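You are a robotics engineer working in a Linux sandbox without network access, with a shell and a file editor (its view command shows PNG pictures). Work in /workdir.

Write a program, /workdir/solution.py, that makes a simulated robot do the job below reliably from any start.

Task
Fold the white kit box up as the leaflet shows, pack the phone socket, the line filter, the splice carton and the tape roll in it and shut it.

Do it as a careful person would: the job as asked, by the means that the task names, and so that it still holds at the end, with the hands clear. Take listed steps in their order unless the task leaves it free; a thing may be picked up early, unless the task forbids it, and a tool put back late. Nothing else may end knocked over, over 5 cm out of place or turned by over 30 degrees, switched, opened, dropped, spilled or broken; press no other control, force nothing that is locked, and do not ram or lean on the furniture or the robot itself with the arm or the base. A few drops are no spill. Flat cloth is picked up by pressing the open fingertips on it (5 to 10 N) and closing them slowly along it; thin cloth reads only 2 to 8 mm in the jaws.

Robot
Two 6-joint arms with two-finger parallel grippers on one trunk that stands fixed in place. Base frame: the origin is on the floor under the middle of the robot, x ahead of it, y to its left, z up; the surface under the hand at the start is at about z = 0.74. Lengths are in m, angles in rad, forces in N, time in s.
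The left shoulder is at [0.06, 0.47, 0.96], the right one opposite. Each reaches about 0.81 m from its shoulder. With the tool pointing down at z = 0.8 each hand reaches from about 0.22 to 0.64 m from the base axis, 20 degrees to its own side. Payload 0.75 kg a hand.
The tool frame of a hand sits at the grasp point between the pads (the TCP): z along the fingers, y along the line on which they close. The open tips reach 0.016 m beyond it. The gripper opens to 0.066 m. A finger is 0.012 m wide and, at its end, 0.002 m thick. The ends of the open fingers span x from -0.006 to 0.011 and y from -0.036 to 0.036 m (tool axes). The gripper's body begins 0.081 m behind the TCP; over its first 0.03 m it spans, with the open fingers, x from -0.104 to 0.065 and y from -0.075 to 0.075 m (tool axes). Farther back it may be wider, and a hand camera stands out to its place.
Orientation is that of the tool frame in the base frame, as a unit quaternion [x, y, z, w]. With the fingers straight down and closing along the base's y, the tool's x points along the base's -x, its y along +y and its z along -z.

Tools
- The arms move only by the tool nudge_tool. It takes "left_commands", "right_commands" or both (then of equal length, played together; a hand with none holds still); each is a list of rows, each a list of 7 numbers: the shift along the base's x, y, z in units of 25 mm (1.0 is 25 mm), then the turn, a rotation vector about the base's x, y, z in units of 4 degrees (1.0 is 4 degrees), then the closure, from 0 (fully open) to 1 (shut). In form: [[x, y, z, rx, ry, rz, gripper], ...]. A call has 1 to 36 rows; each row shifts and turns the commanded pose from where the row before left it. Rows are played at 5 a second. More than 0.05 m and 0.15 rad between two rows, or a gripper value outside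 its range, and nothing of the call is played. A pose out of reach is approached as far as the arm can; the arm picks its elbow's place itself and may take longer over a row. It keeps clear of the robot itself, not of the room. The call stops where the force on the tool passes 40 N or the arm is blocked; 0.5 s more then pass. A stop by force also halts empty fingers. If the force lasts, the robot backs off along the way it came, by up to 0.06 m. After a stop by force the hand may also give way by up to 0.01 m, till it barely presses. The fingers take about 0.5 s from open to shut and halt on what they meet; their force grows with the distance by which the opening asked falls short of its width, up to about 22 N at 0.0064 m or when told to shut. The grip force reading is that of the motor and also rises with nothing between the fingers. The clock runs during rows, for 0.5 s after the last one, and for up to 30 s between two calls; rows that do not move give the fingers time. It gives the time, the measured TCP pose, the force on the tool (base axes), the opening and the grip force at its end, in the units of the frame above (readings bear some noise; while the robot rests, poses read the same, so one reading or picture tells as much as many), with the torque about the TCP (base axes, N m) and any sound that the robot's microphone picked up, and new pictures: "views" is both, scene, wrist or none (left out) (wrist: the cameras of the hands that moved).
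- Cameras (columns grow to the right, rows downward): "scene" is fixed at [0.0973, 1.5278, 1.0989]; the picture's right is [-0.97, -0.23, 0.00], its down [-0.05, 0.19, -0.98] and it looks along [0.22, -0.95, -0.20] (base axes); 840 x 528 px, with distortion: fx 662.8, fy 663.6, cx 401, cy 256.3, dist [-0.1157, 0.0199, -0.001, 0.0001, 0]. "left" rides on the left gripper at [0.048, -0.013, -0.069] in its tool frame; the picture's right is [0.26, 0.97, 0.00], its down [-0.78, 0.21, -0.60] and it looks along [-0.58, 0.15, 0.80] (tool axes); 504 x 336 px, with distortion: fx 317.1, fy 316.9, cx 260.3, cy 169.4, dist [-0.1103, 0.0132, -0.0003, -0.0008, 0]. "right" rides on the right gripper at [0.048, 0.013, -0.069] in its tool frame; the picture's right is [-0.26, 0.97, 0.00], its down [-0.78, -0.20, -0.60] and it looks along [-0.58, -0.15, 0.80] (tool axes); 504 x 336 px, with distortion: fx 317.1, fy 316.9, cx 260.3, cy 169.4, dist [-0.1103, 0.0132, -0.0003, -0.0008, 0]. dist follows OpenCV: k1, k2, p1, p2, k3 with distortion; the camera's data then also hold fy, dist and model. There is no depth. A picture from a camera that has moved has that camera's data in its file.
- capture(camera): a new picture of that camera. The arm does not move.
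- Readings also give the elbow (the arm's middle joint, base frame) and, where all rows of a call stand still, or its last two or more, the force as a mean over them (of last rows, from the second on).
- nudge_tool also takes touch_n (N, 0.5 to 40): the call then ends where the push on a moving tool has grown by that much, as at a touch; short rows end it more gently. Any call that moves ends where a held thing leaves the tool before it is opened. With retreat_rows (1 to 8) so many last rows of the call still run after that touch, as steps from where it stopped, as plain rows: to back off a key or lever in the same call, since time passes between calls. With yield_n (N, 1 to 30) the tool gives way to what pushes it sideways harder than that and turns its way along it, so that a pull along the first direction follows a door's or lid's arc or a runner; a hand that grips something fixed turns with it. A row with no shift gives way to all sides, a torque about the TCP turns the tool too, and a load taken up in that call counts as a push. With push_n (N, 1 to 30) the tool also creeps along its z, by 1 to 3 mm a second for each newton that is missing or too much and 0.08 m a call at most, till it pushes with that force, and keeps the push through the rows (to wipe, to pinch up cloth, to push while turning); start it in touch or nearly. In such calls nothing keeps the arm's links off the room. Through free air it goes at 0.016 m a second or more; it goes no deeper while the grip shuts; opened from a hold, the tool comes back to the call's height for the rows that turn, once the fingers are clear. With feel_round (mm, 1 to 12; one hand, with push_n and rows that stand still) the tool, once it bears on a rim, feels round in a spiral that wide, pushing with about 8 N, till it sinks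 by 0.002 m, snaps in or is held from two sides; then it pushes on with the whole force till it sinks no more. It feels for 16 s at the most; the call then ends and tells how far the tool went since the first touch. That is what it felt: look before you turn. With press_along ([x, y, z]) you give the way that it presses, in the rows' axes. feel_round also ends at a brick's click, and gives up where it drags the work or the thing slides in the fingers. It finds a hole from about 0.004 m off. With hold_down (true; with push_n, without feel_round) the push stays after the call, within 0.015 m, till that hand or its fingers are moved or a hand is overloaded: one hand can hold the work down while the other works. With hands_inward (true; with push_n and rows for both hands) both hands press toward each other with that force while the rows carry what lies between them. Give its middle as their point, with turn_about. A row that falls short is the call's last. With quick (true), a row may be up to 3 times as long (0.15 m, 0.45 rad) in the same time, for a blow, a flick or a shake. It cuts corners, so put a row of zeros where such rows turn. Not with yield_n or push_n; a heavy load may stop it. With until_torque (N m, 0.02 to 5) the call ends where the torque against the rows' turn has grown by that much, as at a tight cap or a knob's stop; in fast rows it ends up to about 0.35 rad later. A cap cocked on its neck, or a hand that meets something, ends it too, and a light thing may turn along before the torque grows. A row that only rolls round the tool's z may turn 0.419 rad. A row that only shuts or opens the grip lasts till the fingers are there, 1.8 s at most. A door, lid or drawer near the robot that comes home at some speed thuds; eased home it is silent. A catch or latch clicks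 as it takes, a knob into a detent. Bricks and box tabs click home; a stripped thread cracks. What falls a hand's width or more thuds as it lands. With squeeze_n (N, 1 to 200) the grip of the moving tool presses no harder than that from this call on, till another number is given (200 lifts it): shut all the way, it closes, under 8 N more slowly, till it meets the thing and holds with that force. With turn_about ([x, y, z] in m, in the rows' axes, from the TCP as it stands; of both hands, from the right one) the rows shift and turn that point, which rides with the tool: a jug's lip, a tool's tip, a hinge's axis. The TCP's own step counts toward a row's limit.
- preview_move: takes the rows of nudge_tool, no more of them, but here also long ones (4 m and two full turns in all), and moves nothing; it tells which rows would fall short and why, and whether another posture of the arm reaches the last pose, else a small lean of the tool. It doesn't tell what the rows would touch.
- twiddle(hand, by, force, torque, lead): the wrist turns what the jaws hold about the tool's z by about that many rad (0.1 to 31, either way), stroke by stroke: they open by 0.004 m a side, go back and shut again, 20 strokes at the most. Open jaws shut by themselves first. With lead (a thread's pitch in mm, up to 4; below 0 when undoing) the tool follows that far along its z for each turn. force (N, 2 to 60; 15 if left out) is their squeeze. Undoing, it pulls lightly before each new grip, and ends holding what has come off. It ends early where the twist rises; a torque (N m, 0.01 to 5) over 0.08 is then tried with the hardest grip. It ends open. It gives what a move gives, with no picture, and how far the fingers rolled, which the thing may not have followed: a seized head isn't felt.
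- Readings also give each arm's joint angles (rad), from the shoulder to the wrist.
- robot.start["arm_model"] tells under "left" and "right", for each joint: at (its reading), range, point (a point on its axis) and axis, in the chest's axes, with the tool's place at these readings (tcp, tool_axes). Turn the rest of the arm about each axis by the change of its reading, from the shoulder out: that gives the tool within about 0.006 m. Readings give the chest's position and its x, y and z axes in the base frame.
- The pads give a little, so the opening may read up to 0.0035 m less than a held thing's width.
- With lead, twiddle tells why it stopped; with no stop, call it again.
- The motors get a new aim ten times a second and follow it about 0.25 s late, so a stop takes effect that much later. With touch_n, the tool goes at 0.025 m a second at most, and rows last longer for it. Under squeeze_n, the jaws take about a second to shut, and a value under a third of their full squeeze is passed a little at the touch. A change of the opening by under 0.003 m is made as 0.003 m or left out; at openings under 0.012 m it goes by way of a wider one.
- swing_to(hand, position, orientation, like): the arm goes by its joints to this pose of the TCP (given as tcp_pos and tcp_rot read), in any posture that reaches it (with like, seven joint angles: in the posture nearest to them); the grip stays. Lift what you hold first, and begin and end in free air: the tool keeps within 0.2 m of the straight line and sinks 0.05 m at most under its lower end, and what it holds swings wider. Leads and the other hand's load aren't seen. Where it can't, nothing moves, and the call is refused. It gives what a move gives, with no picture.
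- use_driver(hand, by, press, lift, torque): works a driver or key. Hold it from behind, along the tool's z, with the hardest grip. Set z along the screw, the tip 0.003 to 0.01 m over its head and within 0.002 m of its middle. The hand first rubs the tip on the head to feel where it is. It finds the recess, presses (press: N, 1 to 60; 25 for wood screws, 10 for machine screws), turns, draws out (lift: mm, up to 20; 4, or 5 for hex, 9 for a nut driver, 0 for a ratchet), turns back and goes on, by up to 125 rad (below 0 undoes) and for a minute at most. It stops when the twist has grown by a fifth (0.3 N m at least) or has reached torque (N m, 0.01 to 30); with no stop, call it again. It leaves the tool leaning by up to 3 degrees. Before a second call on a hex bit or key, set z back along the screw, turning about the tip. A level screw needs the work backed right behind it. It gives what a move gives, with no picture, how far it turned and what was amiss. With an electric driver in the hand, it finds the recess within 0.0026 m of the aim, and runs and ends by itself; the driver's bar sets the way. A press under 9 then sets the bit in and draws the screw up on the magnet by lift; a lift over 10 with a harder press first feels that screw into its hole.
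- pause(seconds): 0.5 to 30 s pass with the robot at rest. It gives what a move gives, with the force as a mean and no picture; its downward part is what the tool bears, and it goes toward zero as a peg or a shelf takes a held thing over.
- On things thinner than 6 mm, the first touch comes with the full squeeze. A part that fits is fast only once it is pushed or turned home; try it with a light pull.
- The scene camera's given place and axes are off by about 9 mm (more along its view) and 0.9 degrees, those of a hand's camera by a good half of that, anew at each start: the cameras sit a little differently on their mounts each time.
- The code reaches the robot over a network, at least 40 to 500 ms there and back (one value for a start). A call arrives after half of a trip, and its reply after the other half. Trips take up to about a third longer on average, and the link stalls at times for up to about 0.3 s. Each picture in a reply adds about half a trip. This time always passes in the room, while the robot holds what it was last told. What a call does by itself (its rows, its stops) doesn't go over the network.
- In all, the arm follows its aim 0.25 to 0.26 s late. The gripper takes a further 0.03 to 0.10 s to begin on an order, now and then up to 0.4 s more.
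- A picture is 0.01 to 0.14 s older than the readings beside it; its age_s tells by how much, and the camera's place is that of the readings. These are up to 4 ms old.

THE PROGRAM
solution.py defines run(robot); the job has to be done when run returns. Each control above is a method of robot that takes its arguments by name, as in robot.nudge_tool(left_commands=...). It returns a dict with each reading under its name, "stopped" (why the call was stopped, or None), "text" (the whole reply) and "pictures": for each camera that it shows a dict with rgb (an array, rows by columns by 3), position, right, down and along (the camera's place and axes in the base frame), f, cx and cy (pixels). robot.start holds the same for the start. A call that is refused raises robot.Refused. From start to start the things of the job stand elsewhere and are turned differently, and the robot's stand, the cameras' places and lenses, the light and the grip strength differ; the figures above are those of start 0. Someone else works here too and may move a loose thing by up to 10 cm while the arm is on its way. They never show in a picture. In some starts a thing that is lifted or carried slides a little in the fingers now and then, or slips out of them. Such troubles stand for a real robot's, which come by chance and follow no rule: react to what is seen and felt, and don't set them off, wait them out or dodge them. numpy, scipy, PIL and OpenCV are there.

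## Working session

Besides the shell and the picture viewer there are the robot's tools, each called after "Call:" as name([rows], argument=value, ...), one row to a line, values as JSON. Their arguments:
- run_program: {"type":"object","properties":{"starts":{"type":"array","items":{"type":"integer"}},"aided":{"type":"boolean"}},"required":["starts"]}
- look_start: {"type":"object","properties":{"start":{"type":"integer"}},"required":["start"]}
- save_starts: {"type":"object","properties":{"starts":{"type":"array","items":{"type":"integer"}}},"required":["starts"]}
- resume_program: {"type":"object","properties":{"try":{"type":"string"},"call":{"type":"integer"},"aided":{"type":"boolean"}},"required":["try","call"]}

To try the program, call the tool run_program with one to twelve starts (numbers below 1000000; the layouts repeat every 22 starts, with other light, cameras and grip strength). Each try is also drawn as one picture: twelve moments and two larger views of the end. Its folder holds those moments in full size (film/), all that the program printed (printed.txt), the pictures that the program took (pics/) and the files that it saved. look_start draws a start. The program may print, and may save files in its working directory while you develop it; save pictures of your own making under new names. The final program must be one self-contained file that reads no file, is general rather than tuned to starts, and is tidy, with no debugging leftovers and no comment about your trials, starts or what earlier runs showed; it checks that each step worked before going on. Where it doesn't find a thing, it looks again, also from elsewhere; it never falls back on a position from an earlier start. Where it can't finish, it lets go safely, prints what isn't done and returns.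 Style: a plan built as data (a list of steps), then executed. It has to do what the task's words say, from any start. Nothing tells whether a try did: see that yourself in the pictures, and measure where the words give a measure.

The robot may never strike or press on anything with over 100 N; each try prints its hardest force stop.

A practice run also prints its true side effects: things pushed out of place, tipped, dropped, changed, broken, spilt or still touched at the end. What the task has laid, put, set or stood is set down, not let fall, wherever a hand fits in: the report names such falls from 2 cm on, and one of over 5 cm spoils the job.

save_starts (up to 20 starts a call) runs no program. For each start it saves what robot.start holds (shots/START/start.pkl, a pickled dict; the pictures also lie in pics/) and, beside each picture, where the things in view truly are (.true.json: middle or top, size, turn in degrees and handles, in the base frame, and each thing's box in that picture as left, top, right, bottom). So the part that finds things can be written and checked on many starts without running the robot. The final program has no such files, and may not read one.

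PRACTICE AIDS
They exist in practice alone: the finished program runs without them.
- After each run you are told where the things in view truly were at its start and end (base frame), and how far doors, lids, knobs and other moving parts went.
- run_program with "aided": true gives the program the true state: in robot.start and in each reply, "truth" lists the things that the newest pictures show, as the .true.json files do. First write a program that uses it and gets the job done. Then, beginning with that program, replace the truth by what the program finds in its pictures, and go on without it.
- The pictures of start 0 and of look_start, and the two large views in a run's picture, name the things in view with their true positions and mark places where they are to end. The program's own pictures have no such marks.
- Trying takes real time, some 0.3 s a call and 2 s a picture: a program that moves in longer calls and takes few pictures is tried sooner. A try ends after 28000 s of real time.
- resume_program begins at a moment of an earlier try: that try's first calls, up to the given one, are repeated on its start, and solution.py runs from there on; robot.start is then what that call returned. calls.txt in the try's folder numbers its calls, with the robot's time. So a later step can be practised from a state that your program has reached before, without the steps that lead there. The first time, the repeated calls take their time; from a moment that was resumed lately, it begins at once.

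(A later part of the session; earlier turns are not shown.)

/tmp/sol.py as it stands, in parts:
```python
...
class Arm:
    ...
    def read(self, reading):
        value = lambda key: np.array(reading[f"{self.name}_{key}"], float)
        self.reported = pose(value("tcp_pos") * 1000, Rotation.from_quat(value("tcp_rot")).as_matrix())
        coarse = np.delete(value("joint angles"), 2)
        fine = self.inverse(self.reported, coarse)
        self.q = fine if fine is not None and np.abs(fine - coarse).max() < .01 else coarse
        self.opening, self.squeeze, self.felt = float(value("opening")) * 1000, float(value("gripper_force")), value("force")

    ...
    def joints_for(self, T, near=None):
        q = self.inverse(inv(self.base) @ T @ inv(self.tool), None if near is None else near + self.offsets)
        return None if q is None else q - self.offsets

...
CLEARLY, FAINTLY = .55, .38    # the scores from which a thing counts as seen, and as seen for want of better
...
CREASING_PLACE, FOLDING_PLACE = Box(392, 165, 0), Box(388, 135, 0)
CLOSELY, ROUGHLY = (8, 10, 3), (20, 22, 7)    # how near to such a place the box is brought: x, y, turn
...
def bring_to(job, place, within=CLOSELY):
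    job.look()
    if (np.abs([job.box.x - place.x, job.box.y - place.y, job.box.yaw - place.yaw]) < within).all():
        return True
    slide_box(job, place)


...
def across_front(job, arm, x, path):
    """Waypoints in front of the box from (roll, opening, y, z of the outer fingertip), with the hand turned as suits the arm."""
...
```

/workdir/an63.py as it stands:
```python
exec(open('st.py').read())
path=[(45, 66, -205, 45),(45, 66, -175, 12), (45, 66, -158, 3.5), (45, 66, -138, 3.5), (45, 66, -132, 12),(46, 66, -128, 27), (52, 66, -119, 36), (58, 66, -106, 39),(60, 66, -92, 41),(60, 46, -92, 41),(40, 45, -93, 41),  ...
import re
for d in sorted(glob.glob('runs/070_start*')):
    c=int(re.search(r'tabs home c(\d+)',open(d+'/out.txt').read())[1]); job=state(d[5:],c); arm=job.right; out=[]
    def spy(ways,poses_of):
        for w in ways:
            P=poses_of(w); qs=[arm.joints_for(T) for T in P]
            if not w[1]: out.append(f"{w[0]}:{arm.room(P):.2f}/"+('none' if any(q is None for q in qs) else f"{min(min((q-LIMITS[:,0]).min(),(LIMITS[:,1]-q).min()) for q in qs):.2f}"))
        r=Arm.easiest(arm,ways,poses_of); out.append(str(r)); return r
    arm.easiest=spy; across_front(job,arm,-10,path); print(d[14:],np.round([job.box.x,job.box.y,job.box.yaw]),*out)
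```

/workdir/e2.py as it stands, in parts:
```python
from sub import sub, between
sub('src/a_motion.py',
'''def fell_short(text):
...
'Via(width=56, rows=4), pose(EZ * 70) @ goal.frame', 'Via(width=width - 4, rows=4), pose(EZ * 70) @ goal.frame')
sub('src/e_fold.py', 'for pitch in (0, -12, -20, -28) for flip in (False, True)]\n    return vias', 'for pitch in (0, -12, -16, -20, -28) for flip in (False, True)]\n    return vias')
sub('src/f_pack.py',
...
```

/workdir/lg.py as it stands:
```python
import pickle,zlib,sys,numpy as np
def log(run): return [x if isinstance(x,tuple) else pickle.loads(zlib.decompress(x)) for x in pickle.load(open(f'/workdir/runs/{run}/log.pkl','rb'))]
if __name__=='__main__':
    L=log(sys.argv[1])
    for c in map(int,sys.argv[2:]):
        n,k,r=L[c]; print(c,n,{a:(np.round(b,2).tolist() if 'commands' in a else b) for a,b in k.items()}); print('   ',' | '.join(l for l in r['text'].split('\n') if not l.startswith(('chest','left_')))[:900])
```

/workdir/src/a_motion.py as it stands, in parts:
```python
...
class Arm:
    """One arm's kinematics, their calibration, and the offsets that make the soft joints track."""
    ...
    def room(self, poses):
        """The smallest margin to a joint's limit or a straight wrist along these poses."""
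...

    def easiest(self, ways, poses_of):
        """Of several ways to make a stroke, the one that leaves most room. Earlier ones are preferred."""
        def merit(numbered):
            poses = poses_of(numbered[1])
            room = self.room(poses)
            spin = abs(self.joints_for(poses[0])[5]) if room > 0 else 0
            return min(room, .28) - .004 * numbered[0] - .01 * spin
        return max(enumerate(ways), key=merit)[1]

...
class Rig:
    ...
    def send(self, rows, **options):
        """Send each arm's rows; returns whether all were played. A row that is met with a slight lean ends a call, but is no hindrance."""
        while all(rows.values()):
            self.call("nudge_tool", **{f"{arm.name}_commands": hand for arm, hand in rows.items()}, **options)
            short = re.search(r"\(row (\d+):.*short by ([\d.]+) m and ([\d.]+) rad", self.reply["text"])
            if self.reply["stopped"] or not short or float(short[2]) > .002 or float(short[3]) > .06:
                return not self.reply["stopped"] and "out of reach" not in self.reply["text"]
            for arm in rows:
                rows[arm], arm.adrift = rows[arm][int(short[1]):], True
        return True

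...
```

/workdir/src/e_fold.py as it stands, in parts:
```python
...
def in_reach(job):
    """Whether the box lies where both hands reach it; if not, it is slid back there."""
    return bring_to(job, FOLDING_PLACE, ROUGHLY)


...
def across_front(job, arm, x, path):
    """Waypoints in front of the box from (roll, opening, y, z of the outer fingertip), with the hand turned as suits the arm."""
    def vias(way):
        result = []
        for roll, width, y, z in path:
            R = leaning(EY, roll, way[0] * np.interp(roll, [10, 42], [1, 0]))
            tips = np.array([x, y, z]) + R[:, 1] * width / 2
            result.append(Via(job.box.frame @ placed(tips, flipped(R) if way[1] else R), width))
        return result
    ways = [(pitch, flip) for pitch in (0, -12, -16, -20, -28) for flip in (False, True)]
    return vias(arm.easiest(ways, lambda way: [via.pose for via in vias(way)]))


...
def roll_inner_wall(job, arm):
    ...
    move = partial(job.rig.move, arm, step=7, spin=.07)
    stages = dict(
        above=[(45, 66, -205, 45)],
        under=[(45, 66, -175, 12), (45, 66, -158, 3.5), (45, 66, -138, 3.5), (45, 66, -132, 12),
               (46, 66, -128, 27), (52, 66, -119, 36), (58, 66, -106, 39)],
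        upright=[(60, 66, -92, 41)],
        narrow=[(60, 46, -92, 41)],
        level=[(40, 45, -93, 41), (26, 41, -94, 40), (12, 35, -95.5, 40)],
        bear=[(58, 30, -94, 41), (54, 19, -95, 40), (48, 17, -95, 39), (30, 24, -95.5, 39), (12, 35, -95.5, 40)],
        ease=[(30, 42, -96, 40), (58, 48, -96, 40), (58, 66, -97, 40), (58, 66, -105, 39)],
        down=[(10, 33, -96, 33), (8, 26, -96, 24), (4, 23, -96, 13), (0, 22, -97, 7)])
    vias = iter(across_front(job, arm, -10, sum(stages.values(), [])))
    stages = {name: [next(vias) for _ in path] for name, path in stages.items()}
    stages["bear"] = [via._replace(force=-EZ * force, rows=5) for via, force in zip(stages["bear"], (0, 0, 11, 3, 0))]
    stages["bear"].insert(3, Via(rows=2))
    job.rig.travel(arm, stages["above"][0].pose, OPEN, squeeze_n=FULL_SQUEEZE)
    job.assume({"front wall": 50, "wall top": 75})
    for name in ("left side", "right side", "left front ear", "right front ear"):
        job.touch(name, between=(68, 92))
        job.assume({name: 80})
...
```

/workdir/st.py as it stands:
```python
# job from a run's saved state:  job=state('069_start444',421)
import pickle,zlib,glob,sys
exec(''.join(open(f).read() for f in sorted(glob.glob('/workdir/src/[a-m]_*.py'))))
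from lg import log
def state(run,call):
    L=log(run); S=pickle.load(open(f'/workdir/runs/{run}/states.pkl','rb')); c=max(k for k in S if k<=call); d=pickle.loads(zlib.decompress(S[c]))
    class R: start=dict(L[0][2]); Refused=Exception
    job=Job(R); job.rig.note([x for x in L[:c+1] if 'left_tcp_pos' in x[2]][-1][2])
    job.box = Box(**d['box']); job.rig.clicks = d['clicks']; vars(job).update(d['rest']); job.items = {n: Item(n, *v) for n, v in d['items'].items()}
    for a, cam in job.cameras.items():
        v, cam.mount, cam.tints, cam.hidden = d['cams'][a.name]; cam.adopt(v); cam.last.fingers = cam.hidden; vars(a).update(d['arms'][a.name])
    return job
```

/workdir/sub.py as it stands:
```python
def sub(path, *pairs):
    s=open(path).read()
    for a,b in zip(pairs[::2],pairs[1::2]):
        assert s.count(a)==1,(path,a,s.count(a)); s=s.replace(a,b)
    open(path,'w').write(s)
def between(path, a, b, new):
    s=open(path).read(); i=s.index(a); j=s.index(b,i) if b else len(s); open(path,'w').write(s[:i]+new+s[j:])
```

```bash
cd /workdir; cat src/d_strokes.py
```

```text
# ---------------------------------------------------------------- creasing

# Where on its crease each panel is worked (box axes), and how far the panel reaches from there.
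CREASES = {"left side": ((-91, 10), 51.9), "right side": ((91, 10), 51.9), "inner wall": ((0, -149), 53.1),
           "left lid wing": ((-87.5, 255), 45.1), "right lid wing": ((87.5, 255), 45.1), "lid flap": ((0, 328.7), 44.7)}
KEPT, ELASTIC = .587, 12.4    # a fold springs back to KEPT * (its largest angle - ELASTIC)
STANDING = 37                 # from this angle on, a panel is pushed over rather than lifted
# The places in front of the robot where the arms reach all that they have to.
CREASING_PLACE, FOLDING_PLACE = Box(392, 165, 0), Box(388, 135, 0)
CLOSELY, ROUGHLY = (8, 10, 3), (20, 22, 7)    # how near to such a place the box is brought: x, y, turn

# Ways to hold on to a panel's edge: squeeze, the anchor's press and inward draw, the roll that puts
# the outer finger on the bench, and whether to halt half way.
Manner = namedtuple("Manner", "squeeze press draw plant halts")
MANNERS = [Manner(6, 20, 2, -1.4, True), Manner(7, 17, 2, -2.4, True), Manner(5, 21, 0, -1.4, False), Manner(7, 18, 1, -.6, True)]


def rest_after(angle):
    return max(0, KEPT * (angle - ELASTIC))


class Crease:
    """Strokes of one hand that fold a panel up from the bench.

    The inner fingertip, the anchor, holds the card down beside the crease. The outer finger takes
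    the panel's edge, and the hand rolls about the anchor.
    """

    def __init__(self, job, arm, name, rest):
        self.rig, self.arm, self.camera, self.rest = job.rig, arm, job.cameras[arm], rest
        point, self.length = CREASES[name]
        self.inset = min(OPEN - self.length * cosd(rest) - 3.2, 22) if rest < STANDING else min(OPEN - self.gap(0, rest, 0) - 7, self.length)
        self.outward = job.box.frame[:3, :3] @ PANELS[name].outward

        def merit(way):
            self.sense, self.pitch, self.top, shift = way
            self.hinge = carry(job.box.frame, np.r_[point, 0] + EY * shift)
            poses = [self.pose(0, OPEN, 75), self.pose(-1, OPEN)] + [self.pose(roll, 50) for roll in np.linspace(0, self.top, 7)]
            room = self.room = arm.room(poses) if clear_of_body(pose(self.outward * (self.inset - 7)) @ self.pose(0, OPEN)) else -1
            spin = abs(arm.joints_for(poses[0])[5] - arm.q[5]) if room > 0 else 0
            return min(room, .28) + 4 * min(room, .08) - .003 * (abs(self.pitch) + spin) - .005 * (self.pitch > 0) - .0004 * shift + .024 * self.top
        tops, shifts = (36,) if name == "inner wall" else (45, 39), (0, 30, 60) if name == "left side" else (0,)
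        merit(max(product((1, -1), (0, -12, 12, -20, 20, -28), tops, shifts), key=merit))
        self.press = np.interp(norm((self.hinge - arm.shoulder)[:2]), [250, 450], [11, 14])

    def anchor_point(self, width):
        return TIP - [TIP_WIDTH / 2 * np.sign(self.pitch), self.sense * (width / 2 + TIP_THICKNESS), 0]

    def pose(self, roll, width, up=0):
        c, s = cosd(roll), sind(roll)
        R = tool_axes(self.outward * s - EZ * c, self.sense * (self.outward * c + EZ * s)) @ turn(EY, self.pitch)
        anchor = self.hinge - self.outward * (self.inset + TIP_THICKNESS) + EZ * (up + .5)
        return pose(anchor - R @ self.anchor_point(width), R)

    def measured_inset(self):
        return (self.hinge - carry(self.arm.true_pose(), self.anchor_point(self.arm.opening))) @ self.outward - TIP_THICKNESS

    def gap(self, inset, angle, roll):
        """The opening at which the outer finger holds the panel at this angle, by its edge or with the tip."""
        depth = self.length * sind(angle - roll) - inset * sind(roll)
        by_edge = inset * cosd(roll) + self.length * cosd(angle - roll) + CARD / 2 * sind(angle - roll) - RECESS * max(depth, 0)
        return max(by_edge, (inset * sind(angle) + CARD) / sind(angle - roll)) if angle - roll > 80 else by_edge

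    def move(self, *vias, **options):
        return self.rig.move(self.arm, *vias, **options)

    def seat(self, roll, width, press):
        self.rig.travel(self.arm, self.pose(0, OPEN, 75), OPEN, squeeze_n=FULL_SQUEEZE)
        self.move(Via(self.pose(roll, width, 4), width), Via())
        self.rig.settle(self.arm, 1.2)
        self.move(Via(self.pose(roll, width), rows=1), Via(force=-EZ * press, rows=2))

    def lift(self, manner):
        """Take the panel by its edge and roll it up. Returns the angle at which it should rest."""
        rest, L = self.rest, self.length
        flat, reach, seated = rest < 4, L * cosd(rest), self.inset
        width, plant = seated + reach + 3, np.interp(rest, [0, 4, 10], [manner.plant, -1, .3])
        force = lambda roll: -EZ * np.interp(roll, [15, 40], [manner.press, self.press]) - self.outward * manner.draw
        self.seat(plant, width, manner.press)
        self.move(Via(self.pose(plant, width - 3), width - 10, force(0), 2), Via(rows=4), squeeze_n=5)
        inset = np.clip(self.arm.opening - reach, 1, seated + 4)
        self.inset = np.clip(self.measured_inset(), seated - 3, seated + 1)
        angle_at = lambda roll: roll + np.degrees(np.arcsin(np.clip(sind(rest) + inset * sind(roll) / L, 0, 1)))
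        rolls = np.r_[0, 1, 2.5, 4.5, 7, 10, 13, 16:self.top - 1:3.5, self.top] if flat else np.r_[2, 5:self.top - 1:4, self.top]
        slack = 0
        width_at = lambda roll: self.gap(inset, angle_at(roll), roll) + slack
        for stage in np.split(rolls, [np.searchsorted(rolls, 23.1)] if flat and manner.halts else []):
            done = self.move(*[Via(self.pose(roll, width_at(roll)), width_at(roll) - 8, force(roll), 1) for roll in stage],
                             squeeze_n=manner.squeeze + (stage[-1] < 25), may_stop=True)
            slack += self.arm.opening - width_at(stage[-1])
            if not done or self.arm.squeeze < 1.5:
                break
        self.release()
        return rest_after(angle_at(self.top))

    def release(self):
        """Let the panel spring back and rise clear of it. The anchor draws back from the crease, where it could jam."""
        T, width = self.arm.true_pose(), self.arm.opening
        opened = pose(T[:3, 1] * self.sense * (OPEN - width) / 2 - self.outward * 4) @ T
        self.move(Via(width=width + 1, rows=1), Via(pose(-self.outward) @ T, force=-EZ * 6, rows=1))
        self.move(Via(opened, OPEN, rows=int((OPEN - width) / 3.3) + 1), squeeze_n=FULL_SQUEEZE)
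        self.rise_clear(opened)

    def rise_clear(self, T):
        """Rise from this pose. If the blank clings to the anchor, set it down again and stand the finger upright or rock it loose."""
        anchor = carry(T, self.anchor_point(OPEN))
        anchored = lambda R: pose(anchor - R @ self.anchor_point(OPEN), R)
        upright = [anchored(self.pose(0, OPEN)[:3, :3])]
        rocking = [anchored(turn(self.outward, angle) @ T[:3, :3]) for angle in (0, 16, -16, 16, -16, 0)]
        for loosening in (upright, rocking) * 3:
            self.move(Via(pose(EZ * 4) @ T, force=EZ * 0, rows=2), pose(EZ * 15 + self.outward * 8) @ T, views="wrist")
            low = self.camera.take()
            self.move(pose(EZ * 40 + self.outward * 8) @ T, views="wrist")
            if not card_follows(low, self.camera.take(), self.hinge):
                return self.move(self.pose(0, OPEN, 70))
            self.move(pose(EZ * 2) @ T, Via(), Via(T, force=-EZ * 9, rows=2), step=10)
            self.move(*[U for U in loosening if self.arm.room([U]) > .04], Via(), spin=.075, may_stop=True)
            T = loosening[-1]
        raise Trouble("the blank clings to a finger")

    def fold(self, goal):
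        """Push a panel that stands well up past the upright, the further the further in the anchor fits. Returns as lift does."""
        rest, inset = self.rest, self.inset
        goal = min(goal, np.interp(inset, [15, 30, 42], [128, 140, 175]))
        assist = np.degrees(np.arcsin(np.clip((sind(44) - sind(rest)) * self.length / inset, sind(2), sind(24))))
        freed = assist + np.degrees(np.arcsin(min(1, sind(rest) + inset * sind(assist) / self.length)))
        roll_at = lambda angle: np.clip(angle - 78, np.interp(angle, [rest, freed, freed + 30], [2, assist, 2]), self.top)
        width_at = lambda angle: self.gap(inset, angle, roll_at(angle))
        angles = [rest]
        for angle in np.arange(rest, goal, .25):
            if width_at(angles[-1]) - width_at(angle) > 2.9 or abs(roll_at(angle) - roll_at(angles[-1])) > 3.9:
                angles.append(angle)
        force = lambda angle: -EZ * np.interp(roll_at(angle), [20, 45], [20, 17]) - self.outward * 2
        at = lambda angle: self.pose(roll_at(angle), width_at(angle))
        self.seat(2, width_at(rest) + 7, 20)
        rising = [Via(at(a), width_at(a), force(a), 1) for a in angles + [goal]]
        upright = np.searchsorted(angles, 85)
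        done = self.move(Via(at(rest), width_at(rest), force(rest), 3), *rising[1:upright], squeeze_n=8, may_stop=True)
        stuck = not done or self.arm.opening > self.arm.width + 16
        if stuck or not self.move(*rising[upright:], Via(), squeeze_n=FULL_SQUEEZE, may_stop=True):
            self.release()
            return rest
        back = [goal] + [a for a in angles[::-2] if a > 80]
        self.move(*[Via(at(a), width_at(late), -EZ * 10, 1) for late, a in zip(back, back[1:])], Via(rows=1))
        width = min(self.gap(inset, rest_after(goal), 2) + 14, OPEN)
        self.move(Via(self.pose(2, width), width - 4, -EZ * 6, 3), Via(self.pose(2, width, 4), width, EZ * 0, 1), self.pose(0, width, 70))
        return rest_after(goal)


def pitched(arm, lean):
    """Box axes of a tool that closes across the box and leans toward its arm's own side, its camera below."""
    return leaning(arm.side * EX, 0, -lean)


def corner(point, R, side):
    """The pose that puts the fingertips' lower (1) or upper (-1) corners at this point."""
    return placed(np.asarray(point, float) - R[:, 0] * side * TIP_WIDTH / 2, R)


@contextmanager
def holding(job, arm, point, lean, force, width=40):
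    """Hold the box down with both fingertips while the other hand works; then take both hands off."""
    rig, T = job.rig, job.box.frame @ corner(point, pitched(arm, lean), 1)
    up = pose(EZ * (100 - point[2]))
    job.park(job.other(arm))
    rig.travel(arm, up @ T, width, squeeze_n=FULL_SQUEEZE)
    job.touch()
    rig.move(arm, pose(EZ * 4) @ T, Via())
    rig.settle(arm)
    rig.move(arm, Via(T, rows=1), Via(force=-EZ * force, rows=3))
    yield job.other(arm)
    job.park(job.other(arm))
    rig.move(arm, Via(force=EZ * 0, rows=2), up @ arm.true_pose(arm.aim))


def drag_nearer(job):
    """Press the fingertips on the blank's floor and draw it a little toward the creasing place."""
    arm, point = job.left, [-40, 70, .5]
    goal = job.box.toward(CREASING_PLACE, 1)
    way = carry(goal.frame, point) - carry(job.box.frame, point)
    shift = way * min(1, 60 / (norm(way) + 1))
    lean = arm.easiest((10, 25, 35, 0), lambda lean: [job.box.frame @ corner(point, pitched(arm, lean), 1)])
    with holding(job, arm, point, lean, 11):
        job.rig.move(arm, Via(force=shift / 15 - EZ * 11, rows=1), pose(shift) @ arm.true_pose(arm.aim), Via(rows=2), step=12)
        job.box = job.box.but(*shift[:2] * .85)


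def slide_box(job, goal):
    """Pinch the standing left side and slide the box to its goal."""
    rig, arm, box = job.rig, job.left, job.box
    grip, width = ([-91, 0, 30], 34) if box.angles["inner wall"] else ([-92, 0, 18], 60)
    frames = [box.toward(goal, share).frame for share in np.linspace(0, 1, 7)]
    hands = [f(leaning(EX, 0, pitch)) for pitch in (0, 12, -12, 24, -24, 36, -36) for f in (np.array, flipped)]
    hold = placed(grip, arm.easiest(hands, lambda R: [frame @ placed(grip, R) for frame in frames[::3]]))
    rig.travel(arm, pose(EZ * 70) @ box.frame @ hold, width, squeeze_n=FULL_SQUEEZE)
    job.touch()
    rig.move(arm, box.frame @ hold, Via())
    rig.move(arm, Via(width=0, rows=4), Via(rows=2))
    job.shift_box(box.toward(goal, 1))
    rig.move(arm, *[pose(EZ * 2) @ frame @ hold for frame in frames], goal.frame @ hold, Via(), step=12, spin=.05)
    rig.settle(arm)
    rig.move(arm, Via(width=width - 4, rows=4), pose(EZ * 70) @ goal.frame @ hold)


def bring_to(job, place, within=CLOSELY):
    job.look()
    if (np.abs([job.box.x - place.x, job.box.y - place.y, job.box.yaw - place.yaw]) < within).all():
        return True
    slide_box(job, place)


def crease(job, name, enough, over, place=CREASING_PLACE):
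    """Work a panel with the left hand till it rests at this angle, at this place or wherever the blank lies. A fold goes no further than over."""
    panels = ["wall top"] if name == "inner wall" else [name]
    rest = job.angle(*panels)
    if rest >= enough:
        return True
    if not place or bring_to(job, place, ROUGHLY):
        stroke = Crease(job, job.left, name, max(rest, 0))
        if stroke.room < (.04 if place else max(.2 - .02 * job.attempt, .04)):
            return slide_box(job, place) if place else drag_nearer(job)
        job.touch(*panels)
        if rest >= STANDING and name.endswith("side"):
            job.touch(*family(name)[1:], between=(-40, 8))
        job.assume({panels[0]: stroke.lift(MANNERS[job.attempt % len(MANNERS)]) if rest < STANDING else stroke.fold(over)})
```

```bash
cd /workdir; cat src/f_pack.py; python3 an63.py
```

```text
# ---------------------------------------------------------------- moving the things

# Where each thing goes in the box, and where the right hand puts things down for the left (box axes).
SLOTS = {"phone socket": (26, -48), "line filter": (-45, -31), "splice carton": (42, 27), "tape roll": (-36, 31)}
HANDOVER = (-45, -160)

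# A way to move a thing: the tool's pose where it takes it, the thing as it lies in the jaws, their span, and its goal.
Transfer = namedtuple("Transfer", "pose item span goal")


def within_reach(arm, T):
    """Whether the arm gets there and a little higher."""
    return clear_of_body(T) and arm.room([T, pose(EZ * 45) @ T]) > .045


def grasps(arm, item, heights, tilt):
    """The ways in which the hand can take a thing, the plainest first: the tool's pose, the thing in the jaws, their span."""
    quarters = {0: 0, 90: 0 if item.length == item.width else 150} if item.length < OPEN - 4 else {0: 0}
    leeway = 10 if item.width > 50 else 24
    turns = [(q + skew, cost + 2 * abs(skew), item.length if q else item.width) for q, cost in quarters.items()
             for skew in ([0] if cost else np.linspace(-leeway, leeway, 7))]
    turns = [(a, 0, item.width) for a in range(0, 180, 15)] if item.round else turns
    rolls = (0, 8, -8, 16, -16) if tilt > 30 and item.height > 24 else (0, 8, -8)
    ways = product(turns, rolls, [pitch for pitch in (0, -12, 12, -24, 24, -34, -45) if abs(pitch) <= tilt], (0, 180))
    for (angle, _, span), roll, pitch, flip in sorted(ways, key=lambda way: way[0][1] + 4 * abs(way[1]) + abs(way[2])):
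        held = Item(item.name, item.x, item.y, item.yaw + (angle if item.round else (angle + 45) % 90 - 45))
        R = leaning(turn(EZ, item.yaw + angle + flip) @ EY, roll, pitch)
        T = placed([item.x, item.y, BENCH + 5.5 + OPEN / 2 * abs(sind(roll)) + TIP_WIDTH / 2 * abs(sind(pitch))], R)
        if within_reach(arm, T) and headroom(heights, carry(T, hand_points(min(span + 22, OPEN)))) > 2:
            yield T, held, span


def carrying(move, heights):
    """The tool's poses along the way of a transfer, each as low as what lies beneath allows."""
    A, B = move.item, move.goal
    hold, spin = inv(A.frame) @ move.pose, (B.yaw - A.yaw + 180) % 360 - 180
    shares = np.linspace(0, 1, 2 + int(max(np.hypot(B.x - A.x, B.y - A.y) / 18, abs(spin) / 6)))
    items = [Item(A.name, A.x + (B.x - A.x) * t, A.y + (B.y - A.y) * t, A.yaw + spin * t) for t in shares]
    wide, hand = cv2.dilate(heights, square(13)), hand_points(move.span)
    lifts = [14 - min(headroom(wide, item.points() - EZ * item.height), headroom(wide, carry(item.frame @ hold, hand))) for item in items]
    return [pose(EZ * max(lifts[max(k - 1, 0):k + 2])) @ item.frame @ hold for k, item in enumerate(items)]


def plan_transfer(job, arm, item, places, tilt):
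    """The plainest way to take a thing to one of these places (x, y, turns), the earlier the better; or None.

    After repeated trouble the plainest grasps come last.
    """
    heights, best = job.heights(without=item.name), (np.inf, None)
    ways, passed = list(islice(grasps(arm, item, heights, tilt), 24)), 2 * max(job.troubles - 1, 0)
    for rank, (T, held, span) in enumerate(ways[passed:] + ways[:passed]):
        hold, hand = inv(held.frame) @ T, hand_points(span + 8)
        for order, (x, y, turns) in enumerate(places):
            if 3 * rank + order >= best[0]:
                break
            for yaw in sorted(turns, key=lambda yaw: -cosd(yaw - held.yaw)):
                move = Transfer(T, held, span, Item(item.name, x, y, yaw))
                U = move.goal.frame @ hold
                if (within_reach(arm, U) and headroom(heights, carry(U, hand)) > 1 and heights[cells(move.goal.points())].max() < 4
                        and arm.room([T, *carrying(move, heights), U]) > .045):
                    best = (3 * rank + order, move)
                    break
    return best[1]


def places_in_box(job, arm, item):
    """Free places on the box's floor round the thing's own slot; the more attempts have failed, the more."""
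    offsets = sorted(product(range(-120, 121, 3), repeat=2), key=norm)
    slots = [slot for slot in np.add(SLOTS[item.name], offsets) if (np.abs(slot) + [item.length / 2, item.width / 2] < INSIDE).all()]
    room = cv2.dilate(job.heights(without=item.name), square(3))
    spots = (Item(item.name, *carry(job.box.frame, [*slot, 0])[:2], job.box.yaw) for slot in slots)
    turns = job.box.yaw + np.arange(0, 360, 15 if item.round else 90 if item.length == item.width else 180)
    free = ((spot.x, spot.y, turns) for spot in spots if room[cells(spot.points())].max() < 4)
    return list(islice(free, 21 * 3 ** (job.attempt // 3)))


def grid_distance(point):
    return norm(GRID[..., :2] - point[:2], axis=2)


def places_on_bench(allowed, near, job, arm, item):
    """Bare places with room for a hand around them, the nearest first.

    The floor looks much like the bench, so none lies close to the robot or beyond the last thing that was seen on the bench.
    """
    free = (distance_from(~job.bare) > 42) & (distance_from(job.heights(without=item.name) > 0) > 60) & allowed
    free &= (GRID[..., 0] > 335) & (GRID[..., 1] > job.bench_end - 5) & (grid_distance(arm.shoulder) < 660)
    near = item.frame[:2, 3] if near is None else near
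    spots = sorted(GRID[::4, ::4][free[::4, ::4]], key=lambda spot: norm(spot[:2] - near) + 4 * max(spot[0] - 470, 0))
    return [(x, y, np.arange(0, 360, 30)) for x, y, _ in spots[:40] + spots[40::8]]


def overlook(job, arm, T):
    """A picture of the thing from just over its grasp or, if the arm cannot lean to get there, from further off."""
    heights, axis = cv2.dilate(job.heights(), square(13)), unit(np.cross(EZ, arm.shoulder - T[:3, 3]))
    for lean in (0, 8, -8, 16, -16, 24):
        U = placed(carry(T, TIP), turn(axis, lean) @ T[:3, :3]) @ pose([20, 0, -90])
        U = pose(EZ * max(0, 30 - headroom(heights, carry(U, hand_points(OPEN))))) @ U
        if arm.room([U]) > .04:
            return job.picture_from(arm, U)
    return job.view(arm, carry(T, TIP), 10, 270, lambda U: 3 * U[2, 2])


def neighbours(job, item):
    """The other things on the bench that lie near this one, the nearest first."""
    distances = {name: np.hypot(other.x - item.x, other.y - item.y) for name, other in job.items.items()}
    return sorted((name for name in distances if 0 < distances[name] < 130 and not job.packed(name)), key=distances.get)


def transfer(job, arm, name, places_for, tilt=45):
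    """Look at a thing from just over it, pick it up and set it down elsewhere. Returns False if the hand has no way to."""
    rig, item = job.rig, job.items[name]
    move = plan_transfer(job, arm, item, places_for(job, arm, item), tilt)
    if not move:
        return False
    picture = overlook(job, arm, move.pose)
    for other in neighbours(job, item):
        job.note_item(picture, other)
    if not job.note_item(picture, name):
        job.lose(name, item.frame[:3, 3])
        raise Trouble(f"the {name} is not where it was")
    item = job.items[name]
    move = plan_transfer(job, arm, item, places_for(job, arm, item), tilt)
    if not move:
        return False
    rig.travel(arm, pose(EZ * 45) @ move.pose, min(move.span + 22, OPEN))
    rig.move(arm, pose(EZ * 28) @ move.pose, views="wrist")
    job.lose(name, item.frame[:3, 3])
    if job.troubles < 2 and not still_there(job.cameras[arm].take(), item):
        raise Trouble(f"the {name} is no longer under the hand")
    rig.settle(arm, 1.5)
    rig.move(arm, move.pose, Via(), step=10)
    if arm.miss()[2] > 7:
        raise Trouble(f"a finger has landed on the {name}")
    rig.move(arm, Via(width=0, rows=4), Via(rows=2))
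    if not holds(arm, move):
        raise Trouble(f"the {name} is not held as planned")
    deliver(job, arm, move)
    return True


def still_there(picture, item):
    return search_item(picture, colour_of(picture, item.name), item, 4, 6, 9)[1] > FAINTLY


def holds(arm, move):
    return abs(arm.opening - move.span) < 6


def deliver(job, arm, move):
    """Carry the held thing to its goal and set it down. If it meets something there, take it back to where it lay."""
    rig, name, way = job.rig, move.item.name, carrying(move, job.heights())
    down = pose(EZ * job.heights()[cells(move.goal.points())].max()) @ move.goal.frame @ inv(move.item.frame) @ move.pose
    arm.bias = np.zeros(6)
    for item, path, end in ((move.goal, way, down), (move.item, way[::-1], move.pose)):
        if not rig.move(arm, *path, Via(), step=18, may_stop=True) or not holds(arm, move):
            job.lose(name, carry(arm.true_pose(), TIP))
            set_down(job, arm, move)
            raise Trouble(f"the {name} has slipped")
        job.lose(name, item.frame[:3, 3])
        rig.settle(arm, 2)
        landed = rig.move(arm, end, Via(), step=10, may_stop=True) and holds(arm, move)
        if not landed or arm.miss()[2] < 7.5:
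            break
        job.doubt(item)
    if landed:
        job.items[name] = item
    rig.move(arm, Via(width=min(move.span + 8, OPEN), rows=3), Via(rows=1), path[-1], step=14)


def set_down(job, arm, move):
    """Lower what may still be in the jaws onto what lies beneath, and let it go."""
    T = arm.true_pose()
    if arm.opening > 10:
        foot = carry(T @ inv(move.pose), move.item.points() - EZ * move.item.height)
        job.rig.move(arm, Via(pose(-EZ * max(0, headroom(job.heights(), foot) - 2)) @ T, 0), step=10, may_stop=True)
        job.rig.move(arm, Via(width=min(arm.opening + 10, OPEN), rows=3))


def work_area(job):
    """The distance from where the blank and the fingers that fold it are going to be."""
    flat = [Box(box.x, box.y, box.yaw) for box in (CREASING_PLACE, FOLDING_PLACE)]
    way = [Box(job.box.x, job.box.y, job.box.yaw).toward(CREASING_PLACE, share) for share in (.4, .6, .8)]
    lanes = np.array([np.r_[point, 0] + PANELS[name].outward * (length + d) + np.cross(PANELS[name].outward, EZ) * side
                      for name, (point, length) in CREASES.items() for d in range(0, 45, 3) for side in range(-18, 19, 3)])
    return distance_from(heights_of(np.concatenate([box.points() for box in flat + way] + [carry(box.frame, lanes) for box in flat])) > 0)


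def look_round(job):
    """Look at what is still unknown of the work area, till no part of it could hide a thing."""
    for _ in range(6):
        depth = distance_from(broad(job.bare | (job.heights() > 0), 13) | job.searched | (work_area(job) > 45))
        if depth.max() > 15 and len(job.items) < len(SIZES):
            point = GRID[np.unravel_index(depth.argmax(), depth.shape)]
            job.searched |= grid_distance(point) < 25
            with suppress(Trouble):
                job.survey(*point[:2])


def make_room(job):
    """Put aside the things that lie where the box is to be folded, as far as the calibrated hands can."""
    job.look()
    look_round(job)
    for name in list(job.lost):
        job.find(name)
    distance = work_area(job)
    in_the_way = [name for name, item in job.items.items() if distance[cells(item.points())].min() < 8]
    aside = partial(places_on_bench, distance > 55, None)
    for further in (LOOKOUTS[-1:], LOOKOUTS[-3:-1]) if in_the_way else ():
        for point in further:
            if not job.searched[cells(point)]:
                job.survey(*point)
        if any(transfer(job, arm, name, aside) for name in in_the_way for arm in job.calibrated()[::-1]):
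            return False
    return True


def all_found(job):
    """Look for all things anew, as the blank may have taken some along."""
    for name, item in list(job.items.items()):
        job.lose(name, item.frame[:3, 3])
    return all(job.find(name) for name in SIZES)


def give_way(job, item):
    """Slide the box off a thing that lies too close to it for the fingers, and no nearer to the others."""
    loose = [item] + [other for name, other in job.items.items() if other is not item and not job.packed(name)]

    def gaps(goal, share):
        distance = distance_from(heights_of(job.box.toward(goal, share).points()) > 0)
        return np.array([min(distance[cells(thing.points())].min(), 36) for thing in loose])
    now = gaps(job.box, 0)
    goals = [FOLDING_PLACE.but(dx, dy) for dy in (0, 40, -35, 80) for dx in (0, 35, -22)]
    goals = [goal for goal in goals if all((gaps(goal, share) >= np.minimum(now, 9)).all() for share in (.25, .5, .75, 1))]
    goal = max(goals, key=lambda goal: gaps(goal, 1)[0], default=job.box)
    if gaps(goal, 1)[0] > now[0] + 8:
        slide_box(job, goal)


def pack(job, name):
    """The left hand packs. What it cannot take as it lies is first put where it can, or is freed of its neighbours or of the box."""
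    job.look()
    for other in list(job.lost):
        job.find(other)
    item = job.find(name)
    if job.packed(name, INSIDE + 4):
        return True
    if transfer(job, job.left, name, places_in_box, 24):
        return False
    if job.packed(name):
        return True
    handy = (grid_distance(job.left.shoulder) < 625) & (grid_distance(item.frame[:, 3]) > 25)
    handover = partial(places_on_bench, handy, carry(job.box.frame, [*HANDOVER, 0])[:2])
    for other, arm in product([name] + neighbours(job, item), (job.right, job.left)):
        if other in job.items and transfer(job, arm, other, handover):
            return False
    give_way(job, job.items[name])
    job.lose(name, item.frame[:3, 3])


def all_packed(job):
    """Look into the box. What is not seen there is looked for and packed."""
    unseen = list(SIZES)
    for dx, dy in ((0, 0), (30, -30), (-30, 30)):
        if unseen:
            picture = job.survey(job.box.x + dx, job.box.y + dy)
            unseen = [name for name in unseen if not (job.note_item(picture, name, FAINTLY) and job.packed(name))]
    for name in unseen:
        job.lose(name, job.items[name].frame[:3, 3] if name in job.items else job.box.frame[:3, 3])
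        pack(job, name)
    return not unseen
550 [384. 134.   1.] 0:-9.00/none -12:0.08/0.08 -16:0.12/0.12 -20:0.15/0.15 -28:-1.50/0.18 (-20, False)
551 [384. 139.   0.] 0:0.01/0.01 -12:-1.31/0.14 -16:-1.39/0.17 -20:-1.48/0.19 -28:-1.69/0.21 (0, False)
552 [385. 133.   1.] 0:-9.00/none -12:0.07/0.07 -16:0.11/0.11 -20:0.14/0.14 -28:-1.52/0.18 (-20, False)
554 [383. 139.   0.] 0:-9.00/none -12:0.02/0.02 -16:0.07/0.07 -20:-1.37/0.10 -28:-1.56/0.14 (-16, False)
555 [386. 136.  -1.] 0:-9.00/none -12:-0.01/-0.01 -16:0.05/0.05 -20:-1.35/0.08 -28:-1.54/0.13 (-16, False)
560 [383. 136.  -0.] 0:-9.00/none -12:0.03/0.03 -16:0.08/0.08 -20:0.11/0.11 -28:-1.57/0.15 (-20, False)
561 [383. 136.   0.] 0:-0.02/-0.02 -12:0.14/0.14 -16:-1.38/0.17 -20:-1.47/0.19 -28:-1.68/0.21 (-12, False)
562 [386. 135.   0.] 0:-9.00/none -12:0.10/0.10 -16:0.14/0.14 -20:-1.38/0.16 -28:-1.58/0.19 (-16, False)
565 [382. 135.  -0.] 0:-9.00/none -12:0.10/0.10 -16:0.14/0.14 -20:-1.34/0.16 -28:-1.54/0.19 (-16, False)
566 [383. 139.  -0.] 0:-9.00/none -12:0.07/0.07 -16:0.11/0.11 -20:-1.38/0.13 -28:-1.57/0.17 (-16, False)
568 [384. 135.  -1.] 0:-0.07/-0.07 -12:0.12/0.12 -16:-1.28/0.15 -20:-1.37/0.17 -28:-1.57/0.19 (-12, False)
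570 [386. 137.   1.] 0:-9.00/none -12:0.06/0.06 -16:0.10/0.10 -20:0.14/0.14 -28:-1.45/0.18 (-20, False)
```

```bash
cd /workdir; cat > an65.py <<'EOF'
exec(open('st.py').read())
exec(open('an63.py').read().split('\n')[1])
import re
d='runs/070_start551'
c=int(re.search(r'tabs home c(\d+)',open(d+'/out.txt').read())[1]); job=state(d[5:],c); arm=job.right
def spy(ways,poses_of):
    for w in [(0,False),(-16,False)]:
        q=None; print(w)
        for p,T in zip(path,poses_of(w)):
            q=arm.joints_for(T,q); print(p,np.round(q,2),np.round(arm.joints_for(T)[3:],2))
    return ways[0]
arm.easiest=spy; across_front(job,arm,-10,path)
EOF
python3 an65.py
```

```text
(0, False)
(45, 66, -205, 45) [ 0.74  0.54  1.89  1.36  0.54 -0.37] [ 1.36  0.54 -0.37]
(45, 66, -175, 12) [ 0.79  0.66  1.79  1.43  0.5  -0.42] [ 1.43  0.5  -0.42]
(45, 66, -158, 3.5) [ 0.82  0.71  1.73  1.43  0.48 -0.39] [ 1.43  0.48 -0.39]
(45, 66, -138, 3.5) [ 0.85  0.74  1.65  1.37  0.47 -0.3 ] [ 1.37  0.47 -0.3 ]
(45, 66, -132, 12) [ 0.85  0.73  1.63  1.32  0.47 -0.23] [ 1.32  0.47 -0.23]
(46, 66, -128, 27) [ 0.86  0.71  1.63  1.3   0.48 -0.21] [ 1.3   0.48 -0.21]
(52, 66, -119, 36) [ 0.84  0.7   1.66  1.55  0.52 -0.44] [ 1.55  0.52 -0.44]
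(58, 66, -106, 39) [ 0.84  0.73  1.67  1.76  0.59 -0.64] [ 1.76  0.59 -0.64]
(60, 66, -92, 41) [ 0.85  0.76  1.63  1.8   0.6  -0.66] [ 1.8   0.6  -0.66]
(60, 46, -92, 41) [ 0.85  0.77  1.65  1.83  0.61 -0.71] [ 1.83  0.61 -0.71]
(40, 45, -93, 41) [0.92 0.75 1.45 0.86 0.5  0.29] [0.86 0.5  0.29]
(26, 41, -94, 40) [0.97 0.82 1.22 0.34 0.73 0.81] [0.34 0.73 0.81]
(12, 35, -95.5, 40) [1.01 0.96 0.91 0.1  1.08 1.03] [0.1  1.08 1.03]
(58, 30, -94, 41) [ 0.84  0.77  1.66  1.79  0.59 -0.68] [ 1.79  0.59 -0.68]
(54, 19, -95, 40) [ 0.85  0.76  1.64  1.66  0.54 -0.55] [ 1.66  0.54 -0.55]
(48, 17, -95, 39) [ 0.87  0.75  1.59  1.38  0.48 -0.26] [ 1.38  0.48 -0.26]
(30, 24, -95.5, 39) [0.94 0.78 1.34 0.48 0.62 0.65] [0.48 0.62 0.65]
(12, 35, -95.5, 40) [1.01 0.96 0.91 0.1  1.08 1.03] [0.1  1.08 1.03]
(30, 42, -96, 40) [0.95 0.79 1.3  0.46 0.64 0.69] [0.46 0.64 0.69]
(58, 48, -96, 40) [ 0.85  0.76  1.65  1.77  0.58 -0.64] [ 1.77  0.58 -0.64]
(58, 66, -97, 40) [ 0.85  0.74  1.64  1.74  0.57 -0.61] [ 1.74  0.57 -0.61]
(58, 66, -105, 39) [ 0.84  0.73  1.67  1.76  0.58 -0.64] [ 1.76  0.58 -0.64]
(10, 33, -96, 33) [1.02 0.99 0.86 0.07 1.12 1.05] [0.07 1.12 1.05]
(8, 26, -96, 24) [1.02 1.03 0.83 0.05 1.15 1.06] [0.05 1.15 1.06]
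(4, 23, -96, 13) [1.03 1.11 0.7  0.01 1.26 1.09] [0.01 1.26 1.09]
(0, 22, -97, 7) [ 1.04  1.21  0.51 -0.02  1.4   1.11] [-0.02  1.4   1.11]
(-16, False)
(45, 66, -205, 45) [ 0.74  0.54  1.89  1.36  0.54 -0.37] [ 1.36  0.54 -0.37]
(45, 66, -175, 12) [ 0.79  0.66  1.79  1.43  0.5  -0.42] [ 1.43  0.5  -0.42]
(45, 66, -158, 3.5) [ 0.82  0.71  1.73  1.43  0.48 -0.39] [ 1.43  0.48 -0.39]
(45, 66, -138, 3.5) [ 0.85  0.74  1.65  1.37  0.47 -0.3 ] [ 1.37  0.47 -0.3 ]
(45, 66, -132, 12) [ 0.85  0.73  1.63  1.32  0.47 -0.23] [ 1.32  0.47 -0.23]
(46, 66, -128, 27) [ 0.86  0.71  1.63  1.3   0.48 -0.21] [ 1.3   0.48 -0.21]
(52, 66, -119, 36) [ 0.84  0.7   1.66  1.55  0.52 -0.44] [ 1.55  0.52 -0.44]
(58, 66, -106, 39) [ 0.84  0.73  1.67  1.76  0.59 -0.64] [ 1.76  0.59 -0.64]
(60, 66, -92, 41) [ 0.85  0.76  1.63  1.8   0.6  -0.66] [ 1.8   0.6  -0.66]
(60, 46, -92, 41) [ 0.85  0.77  1.65  1.83  0.61 -0.71] [ 1.83  0.61 -0.71]
(40, 45, -93, 41) [0.92 0.75 1.46 0.86 0.48 0.29] [0.86 0.48 0.29]
(26, 41, -94, 40) [1.02 0.78 1.32 0.16 0.57 0.99] [0.16 0.57 0.99]
(12, 35, -95.5, 40) [ 1.1   0.87  1.12 -0.22  0.85  1.3 ] [-0.22  0.85  1.3 ]
(58, 30, -94, 41) [ 0.84  0.77  1.66 -1.35 -0.62  2.47] [ 1.79  0.59 -0.68]
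(54, 19, -95, 40) [ 0.85  0.76  1.64 -1.48 -0.57  2.59] [ 1.66  0.54 -0.55]
(48, 17, -95, 39) [ 0.87  0.75  1.59 -1.76 -0.51  2.88] [ 1.38  0.48 -0.26]
(30, 24, -95.5, 39) [ 0.98  0.75  1.41 -2.78 -0.52  3.92] [0.36 0.49 0.78]
(12, 35, -95.5, 40) [ 1.1   0.87  1.12 -3.36 -0.88  4.44] [-0.22  0.85  1.3 ]
(30, 42, -96, 40) [ 0.99  0.76  1.38 -2.81 -0.54  3.96] [0.33 0.51 0.81]
(58, 48, -96, 40) [ 0.85  0.76  1.65 -1.37 -0.61  2.5 ] [ 1.77  0.58 -0.64]
(58, 66, -97, 40) [ 0.85  0.74  1.64 -1.4  -0.6   2.54] [ 1.74  0.57 -0.61]
(58, 66, -105, 39) [ 0.84  0.73  1.67 -1.38 -0.61  2.51] [ 1.76  0.58 -0.64]
(10, 33, -96, 33) [ 1.11  0.89  1.09 -0.26  0.88  1.33] [-0.26  0.88  1.33]
(8, 26, -96, 24) [ 1.12  0.92  1.07 -0.27  0.91  1.33] [-0.27  0.91  1.33]
(4, 23, -96, 13) [ 1.13  0.99  0.97 -0.29  1.    1.32] [-0.29  1.    1.32]
(0, 22, -97, 7) [ 1.13  1.05  0.86 -0.31  1.11  1.31] [-0.31  1.11  1.31]
```

```bash
cd /workdir; rm -rf old/src_070; cp -r src old/src_070; cat > /tmp/ed.py <<'EOF'
from sub import sub
sub('src/a_motion.py',
'''    def easiest(self, ways, poses_of):
        """Of several ways to make a stroke, the one that leaves most room. Earlier ones are preferred."""''',
'''    def easiest(self, ways, poses_of, ample=.28):
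        """Of several ways to make a stroke, the one that leaves most room, or ample. Earlier ones are preferred."""''',
'return min(room, .28) - .004 * numbered[0]','return min(room, ample) - .004 * numbered[0]',
'float(short[3]) > .06','float(short[3]) > .11')
sub('src/e_fold.py',
'''        bear=[(58, 30, -94, 41), (54, 19, -95, 40), (48, 17, -95, 39), (30, 24, -95.5, 39), (12, 35, -95.5, 40)],
        ease=[(30, 42, -96, 40), (58, 48, -96, 40), (58, 66, -97, 40), (58, 66, -105, 39)],
''','''        ease=[(30, 42, -96, 40), (58, 48, -96, 40), (58, 66, -97, 40), (58, 66, -105, 39)],
        bear=[(58, 30, -94, 41), (54, 19, -95, 40), (48, 17, -95, 39), (30, 24, -95.5, 39), (12, 35, -95.5, 40)],
''',
'lambda way: [via.pose for via in vias(way)]))','lambda way: [via.pose for via in vias(way)], ample=.09))',
'return bring_to(job, FOLDING_PLACE, ROUGHLY)','return bring_to(job, FOLDING_PLACE, CLOSELY if job.troubles == 2 else ROUGHLY)')
sub('src/f_pack.py','item, 4, 6, 9)[1] > FAINTLY','item, 4, 6, 9)[1] > .25')
EOF
python3 /tmp/ed.py 2>&1 || PYTHONPATH=/workdir python3 /tmp/ed.py
cat > an63.py <<'EOF'
exec(open('st.py').read())
path=[(45, 66, -205, 45),(45, 66, -175, 12), (45, 66, -158, 3.5), (45, 66, -138, 3.5), (45, 66, -132, 12),(46, 66, -128, 27), (52, 66, -119, 36), (58, 66, -106, 39),(60, 66, -92, 41),(60, 46, -92, 41),(40, 45, -93, 41), (26, 41, -94, 40), (12, 35, -95.5, 40),(30, 42, -96, 40), (58, 48, -96, 40), (58, 66, -97, 40), (58, 66, -105, 39),(58, 30, -94, 41), (54, 19, -95, 40), (48, 17, -95, 39), (30, 24, -95.5, 39), (12, 35, -95.5, 40),(10, 33, -96, 33), (8, 26, -96, 24), (4, 23, -96, 13), (0, 22, -97, 7)]
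import re
for d in sorted(glob.glob('runs/069_start*')+glob.glob('runs/070_start*')):
    c=int(re.search(r'tabs home c(\d+)',open(d+'/out.txt').read())[1]); job=state(d[5:],c); arm=job.right; out=[]
    def spy(ways,poses_of,**k):
        for w in ways:
            P=poses_of(w)
            if not w[1]: out.append(f"{w[0]}:{arm.room(P):.2f}")
        r=Arm.easiest(arm,ways,poses_of,**k); out.append(str(r)); return r
    arm.easiest=spy; across_front(job,arm,-10,path); a=list(out); out.clear()
    across_front(job,arm,0,[(36, 34, -213, 70), (36, 34, -213, 4.4), (36, 34, -192, 2.4),(36, 50, -165, 24), (36, 62, -145, 48), (36, 66, -123, 62), (36, 66, -145, 50), (36, 66, -185, 46),(36, 60, -215, 50)])
    print(d[14:],np.round([job.box.x,job.box.y,job.box.yaw]),*a,'| scoop',out[0],out[-1])
EOF
python3 an63.py
```

```text
443 [386. 135.  -0.] 0:0.01 -12:0.17 -16:0.20 -20:0.22 -28:0.25 (-12, False) | scoop 0:0.45 (0, False)
444 [383. 138.   0.] 0:-9.00 -12:0.02 -16:0.07 -20:0.10 -28:0.14 (-20, False) | scoop 0:0.43 (0, False)
446 [384. 135.  -0.] 0:-0.07 -12:0.12 -16:0.15 -20:0.17 -28:0.20 (-12, False) | scoop 0:0.42 (0, False)
447 [384. 134.   0.] 0:-9.00 -12:0.08 -16:0.11 -20:0.14 -28:0.17 (-16, False) | scoop 0:0.40 (0, False)
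448 [382. 132.   0.] 0:-0.07 -12:0.13 -16:0.16 -20:0.18 -28:0.21 (-12, False) | scoop 0:0.47 (0, False)
449 [387. 141.   1.] 0:-9.00 -12:-0.07 -16:0.02 -20:0.06 -28:0.12 (-28, False) | scoop 0:0.43 (0, False)
451 [385. 132.  -0.] 0:0.02 -12:0.16 -16:0.18 -20:0.20 -28:0.22 (-12, False) | scoop 0:0.38 (0, False)
453 [385. 135.   1.] 0:-0.05 -12:0.14 -16:0.17 -20:0.19 -28:0.22 (-12, False) | scoop 0:0.46 (0, False)
454 [386. 137.   0.] 0:-9.00 -12:0.09 -16:0.12 -20:0.15 -28:0.19 (-12, False) | scoop 0:0.47 (0, False)
457 [382. 135.   0.] 0:-9.00 -12:0.11 -16:0.14 -20:0.17 -28:0.19 (-12, False) | scoop 0:0.44 (0, False)
459 [387. 139.   1.] 0:-9.00 -12:0.09 -16:0.13 -20:0.16 -28:0.19 (-12, False) | scoop 0:0.44 (0, False)
461 [382. 136.  -1.] 0:-9.00 -12:0.09 -16:0.12 -20:0.15 -28:0.18 (-12, False) | scoop 0:0.42 (0, False)
550 [384. 134.   1.] 0:-9.00 -12:0.08 -16:0.12 -20:0.15 -28:0.18 (-12, False) | scoop 0:0.44 (0, False)
551 [384. 139.   0.] 0:0.01 -12:0.14 -16:0.17 -20:0.19 -28:0.21 (-12, False) | scoop 0:0.36 (0, False)
552 [385. 133.   1.] 0:-9.00 -12:0.07 -16:0.11 -20:0.14 -28:0.18 (-16, False) | scoop 0:0.48 (0, False)
554 [383. 139.   0.] 0:-9.00 -12:0.02 -16:0.07 -20:0.10 -28:0.14 (-20, False) | scoop 0:0.43 (0, False)
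555 [386. 136.  -1.] 0:-9.00 -12:-0.01 -16:0.05 -20:0.08 -28:0.13 (-20, False) | scoop 0:0.46 (0, False)
560 [383. 136.  -0.] 0:-9.00 -12:0.03 -16:0.08 -20:0.11 -28:0.15 (-20, False) | scoop 0:0.48 (0, False)
561 [383. 136.   0.] 0:-0.02 -12:0.14 -16:0.17 -20:0.19 -28:0.21 (-12, False) | scoop 0:0.38 (0, False)
562 [386. 135.   0.] 0:-9.00 -12:0.10 -16:0.14 -20:0.16 -28:0.19 (-12, False) | scoop 0:0.45 (0, False)
565 [382. 135.  -0.] 0:-9.00 -12:0.10 -16:0.14 -20:0.16 -28:0.19 (-12, False) | scoop 0:0.47 (0, False)
566 [383. 139.  -0.] 0:-9.00 -12:0.07 -16:0.11 -20:0.13 -28:0.17 (-16, False) | scoop 0:0.39 (0, False)
568 [384. 135.  -1.] 0:-0.07 -12:0.12 -16:0.15 -20:0.17 -28:0.19 (-12, False) | scoop 0:0.42 (0, False)
570 [386. 137.   1.] 0:-9.00 -12:0.06 -16:0.10 -20:0.14 -28:0.18 (-16, False) | scoop 0:0.47 (0, False)
```

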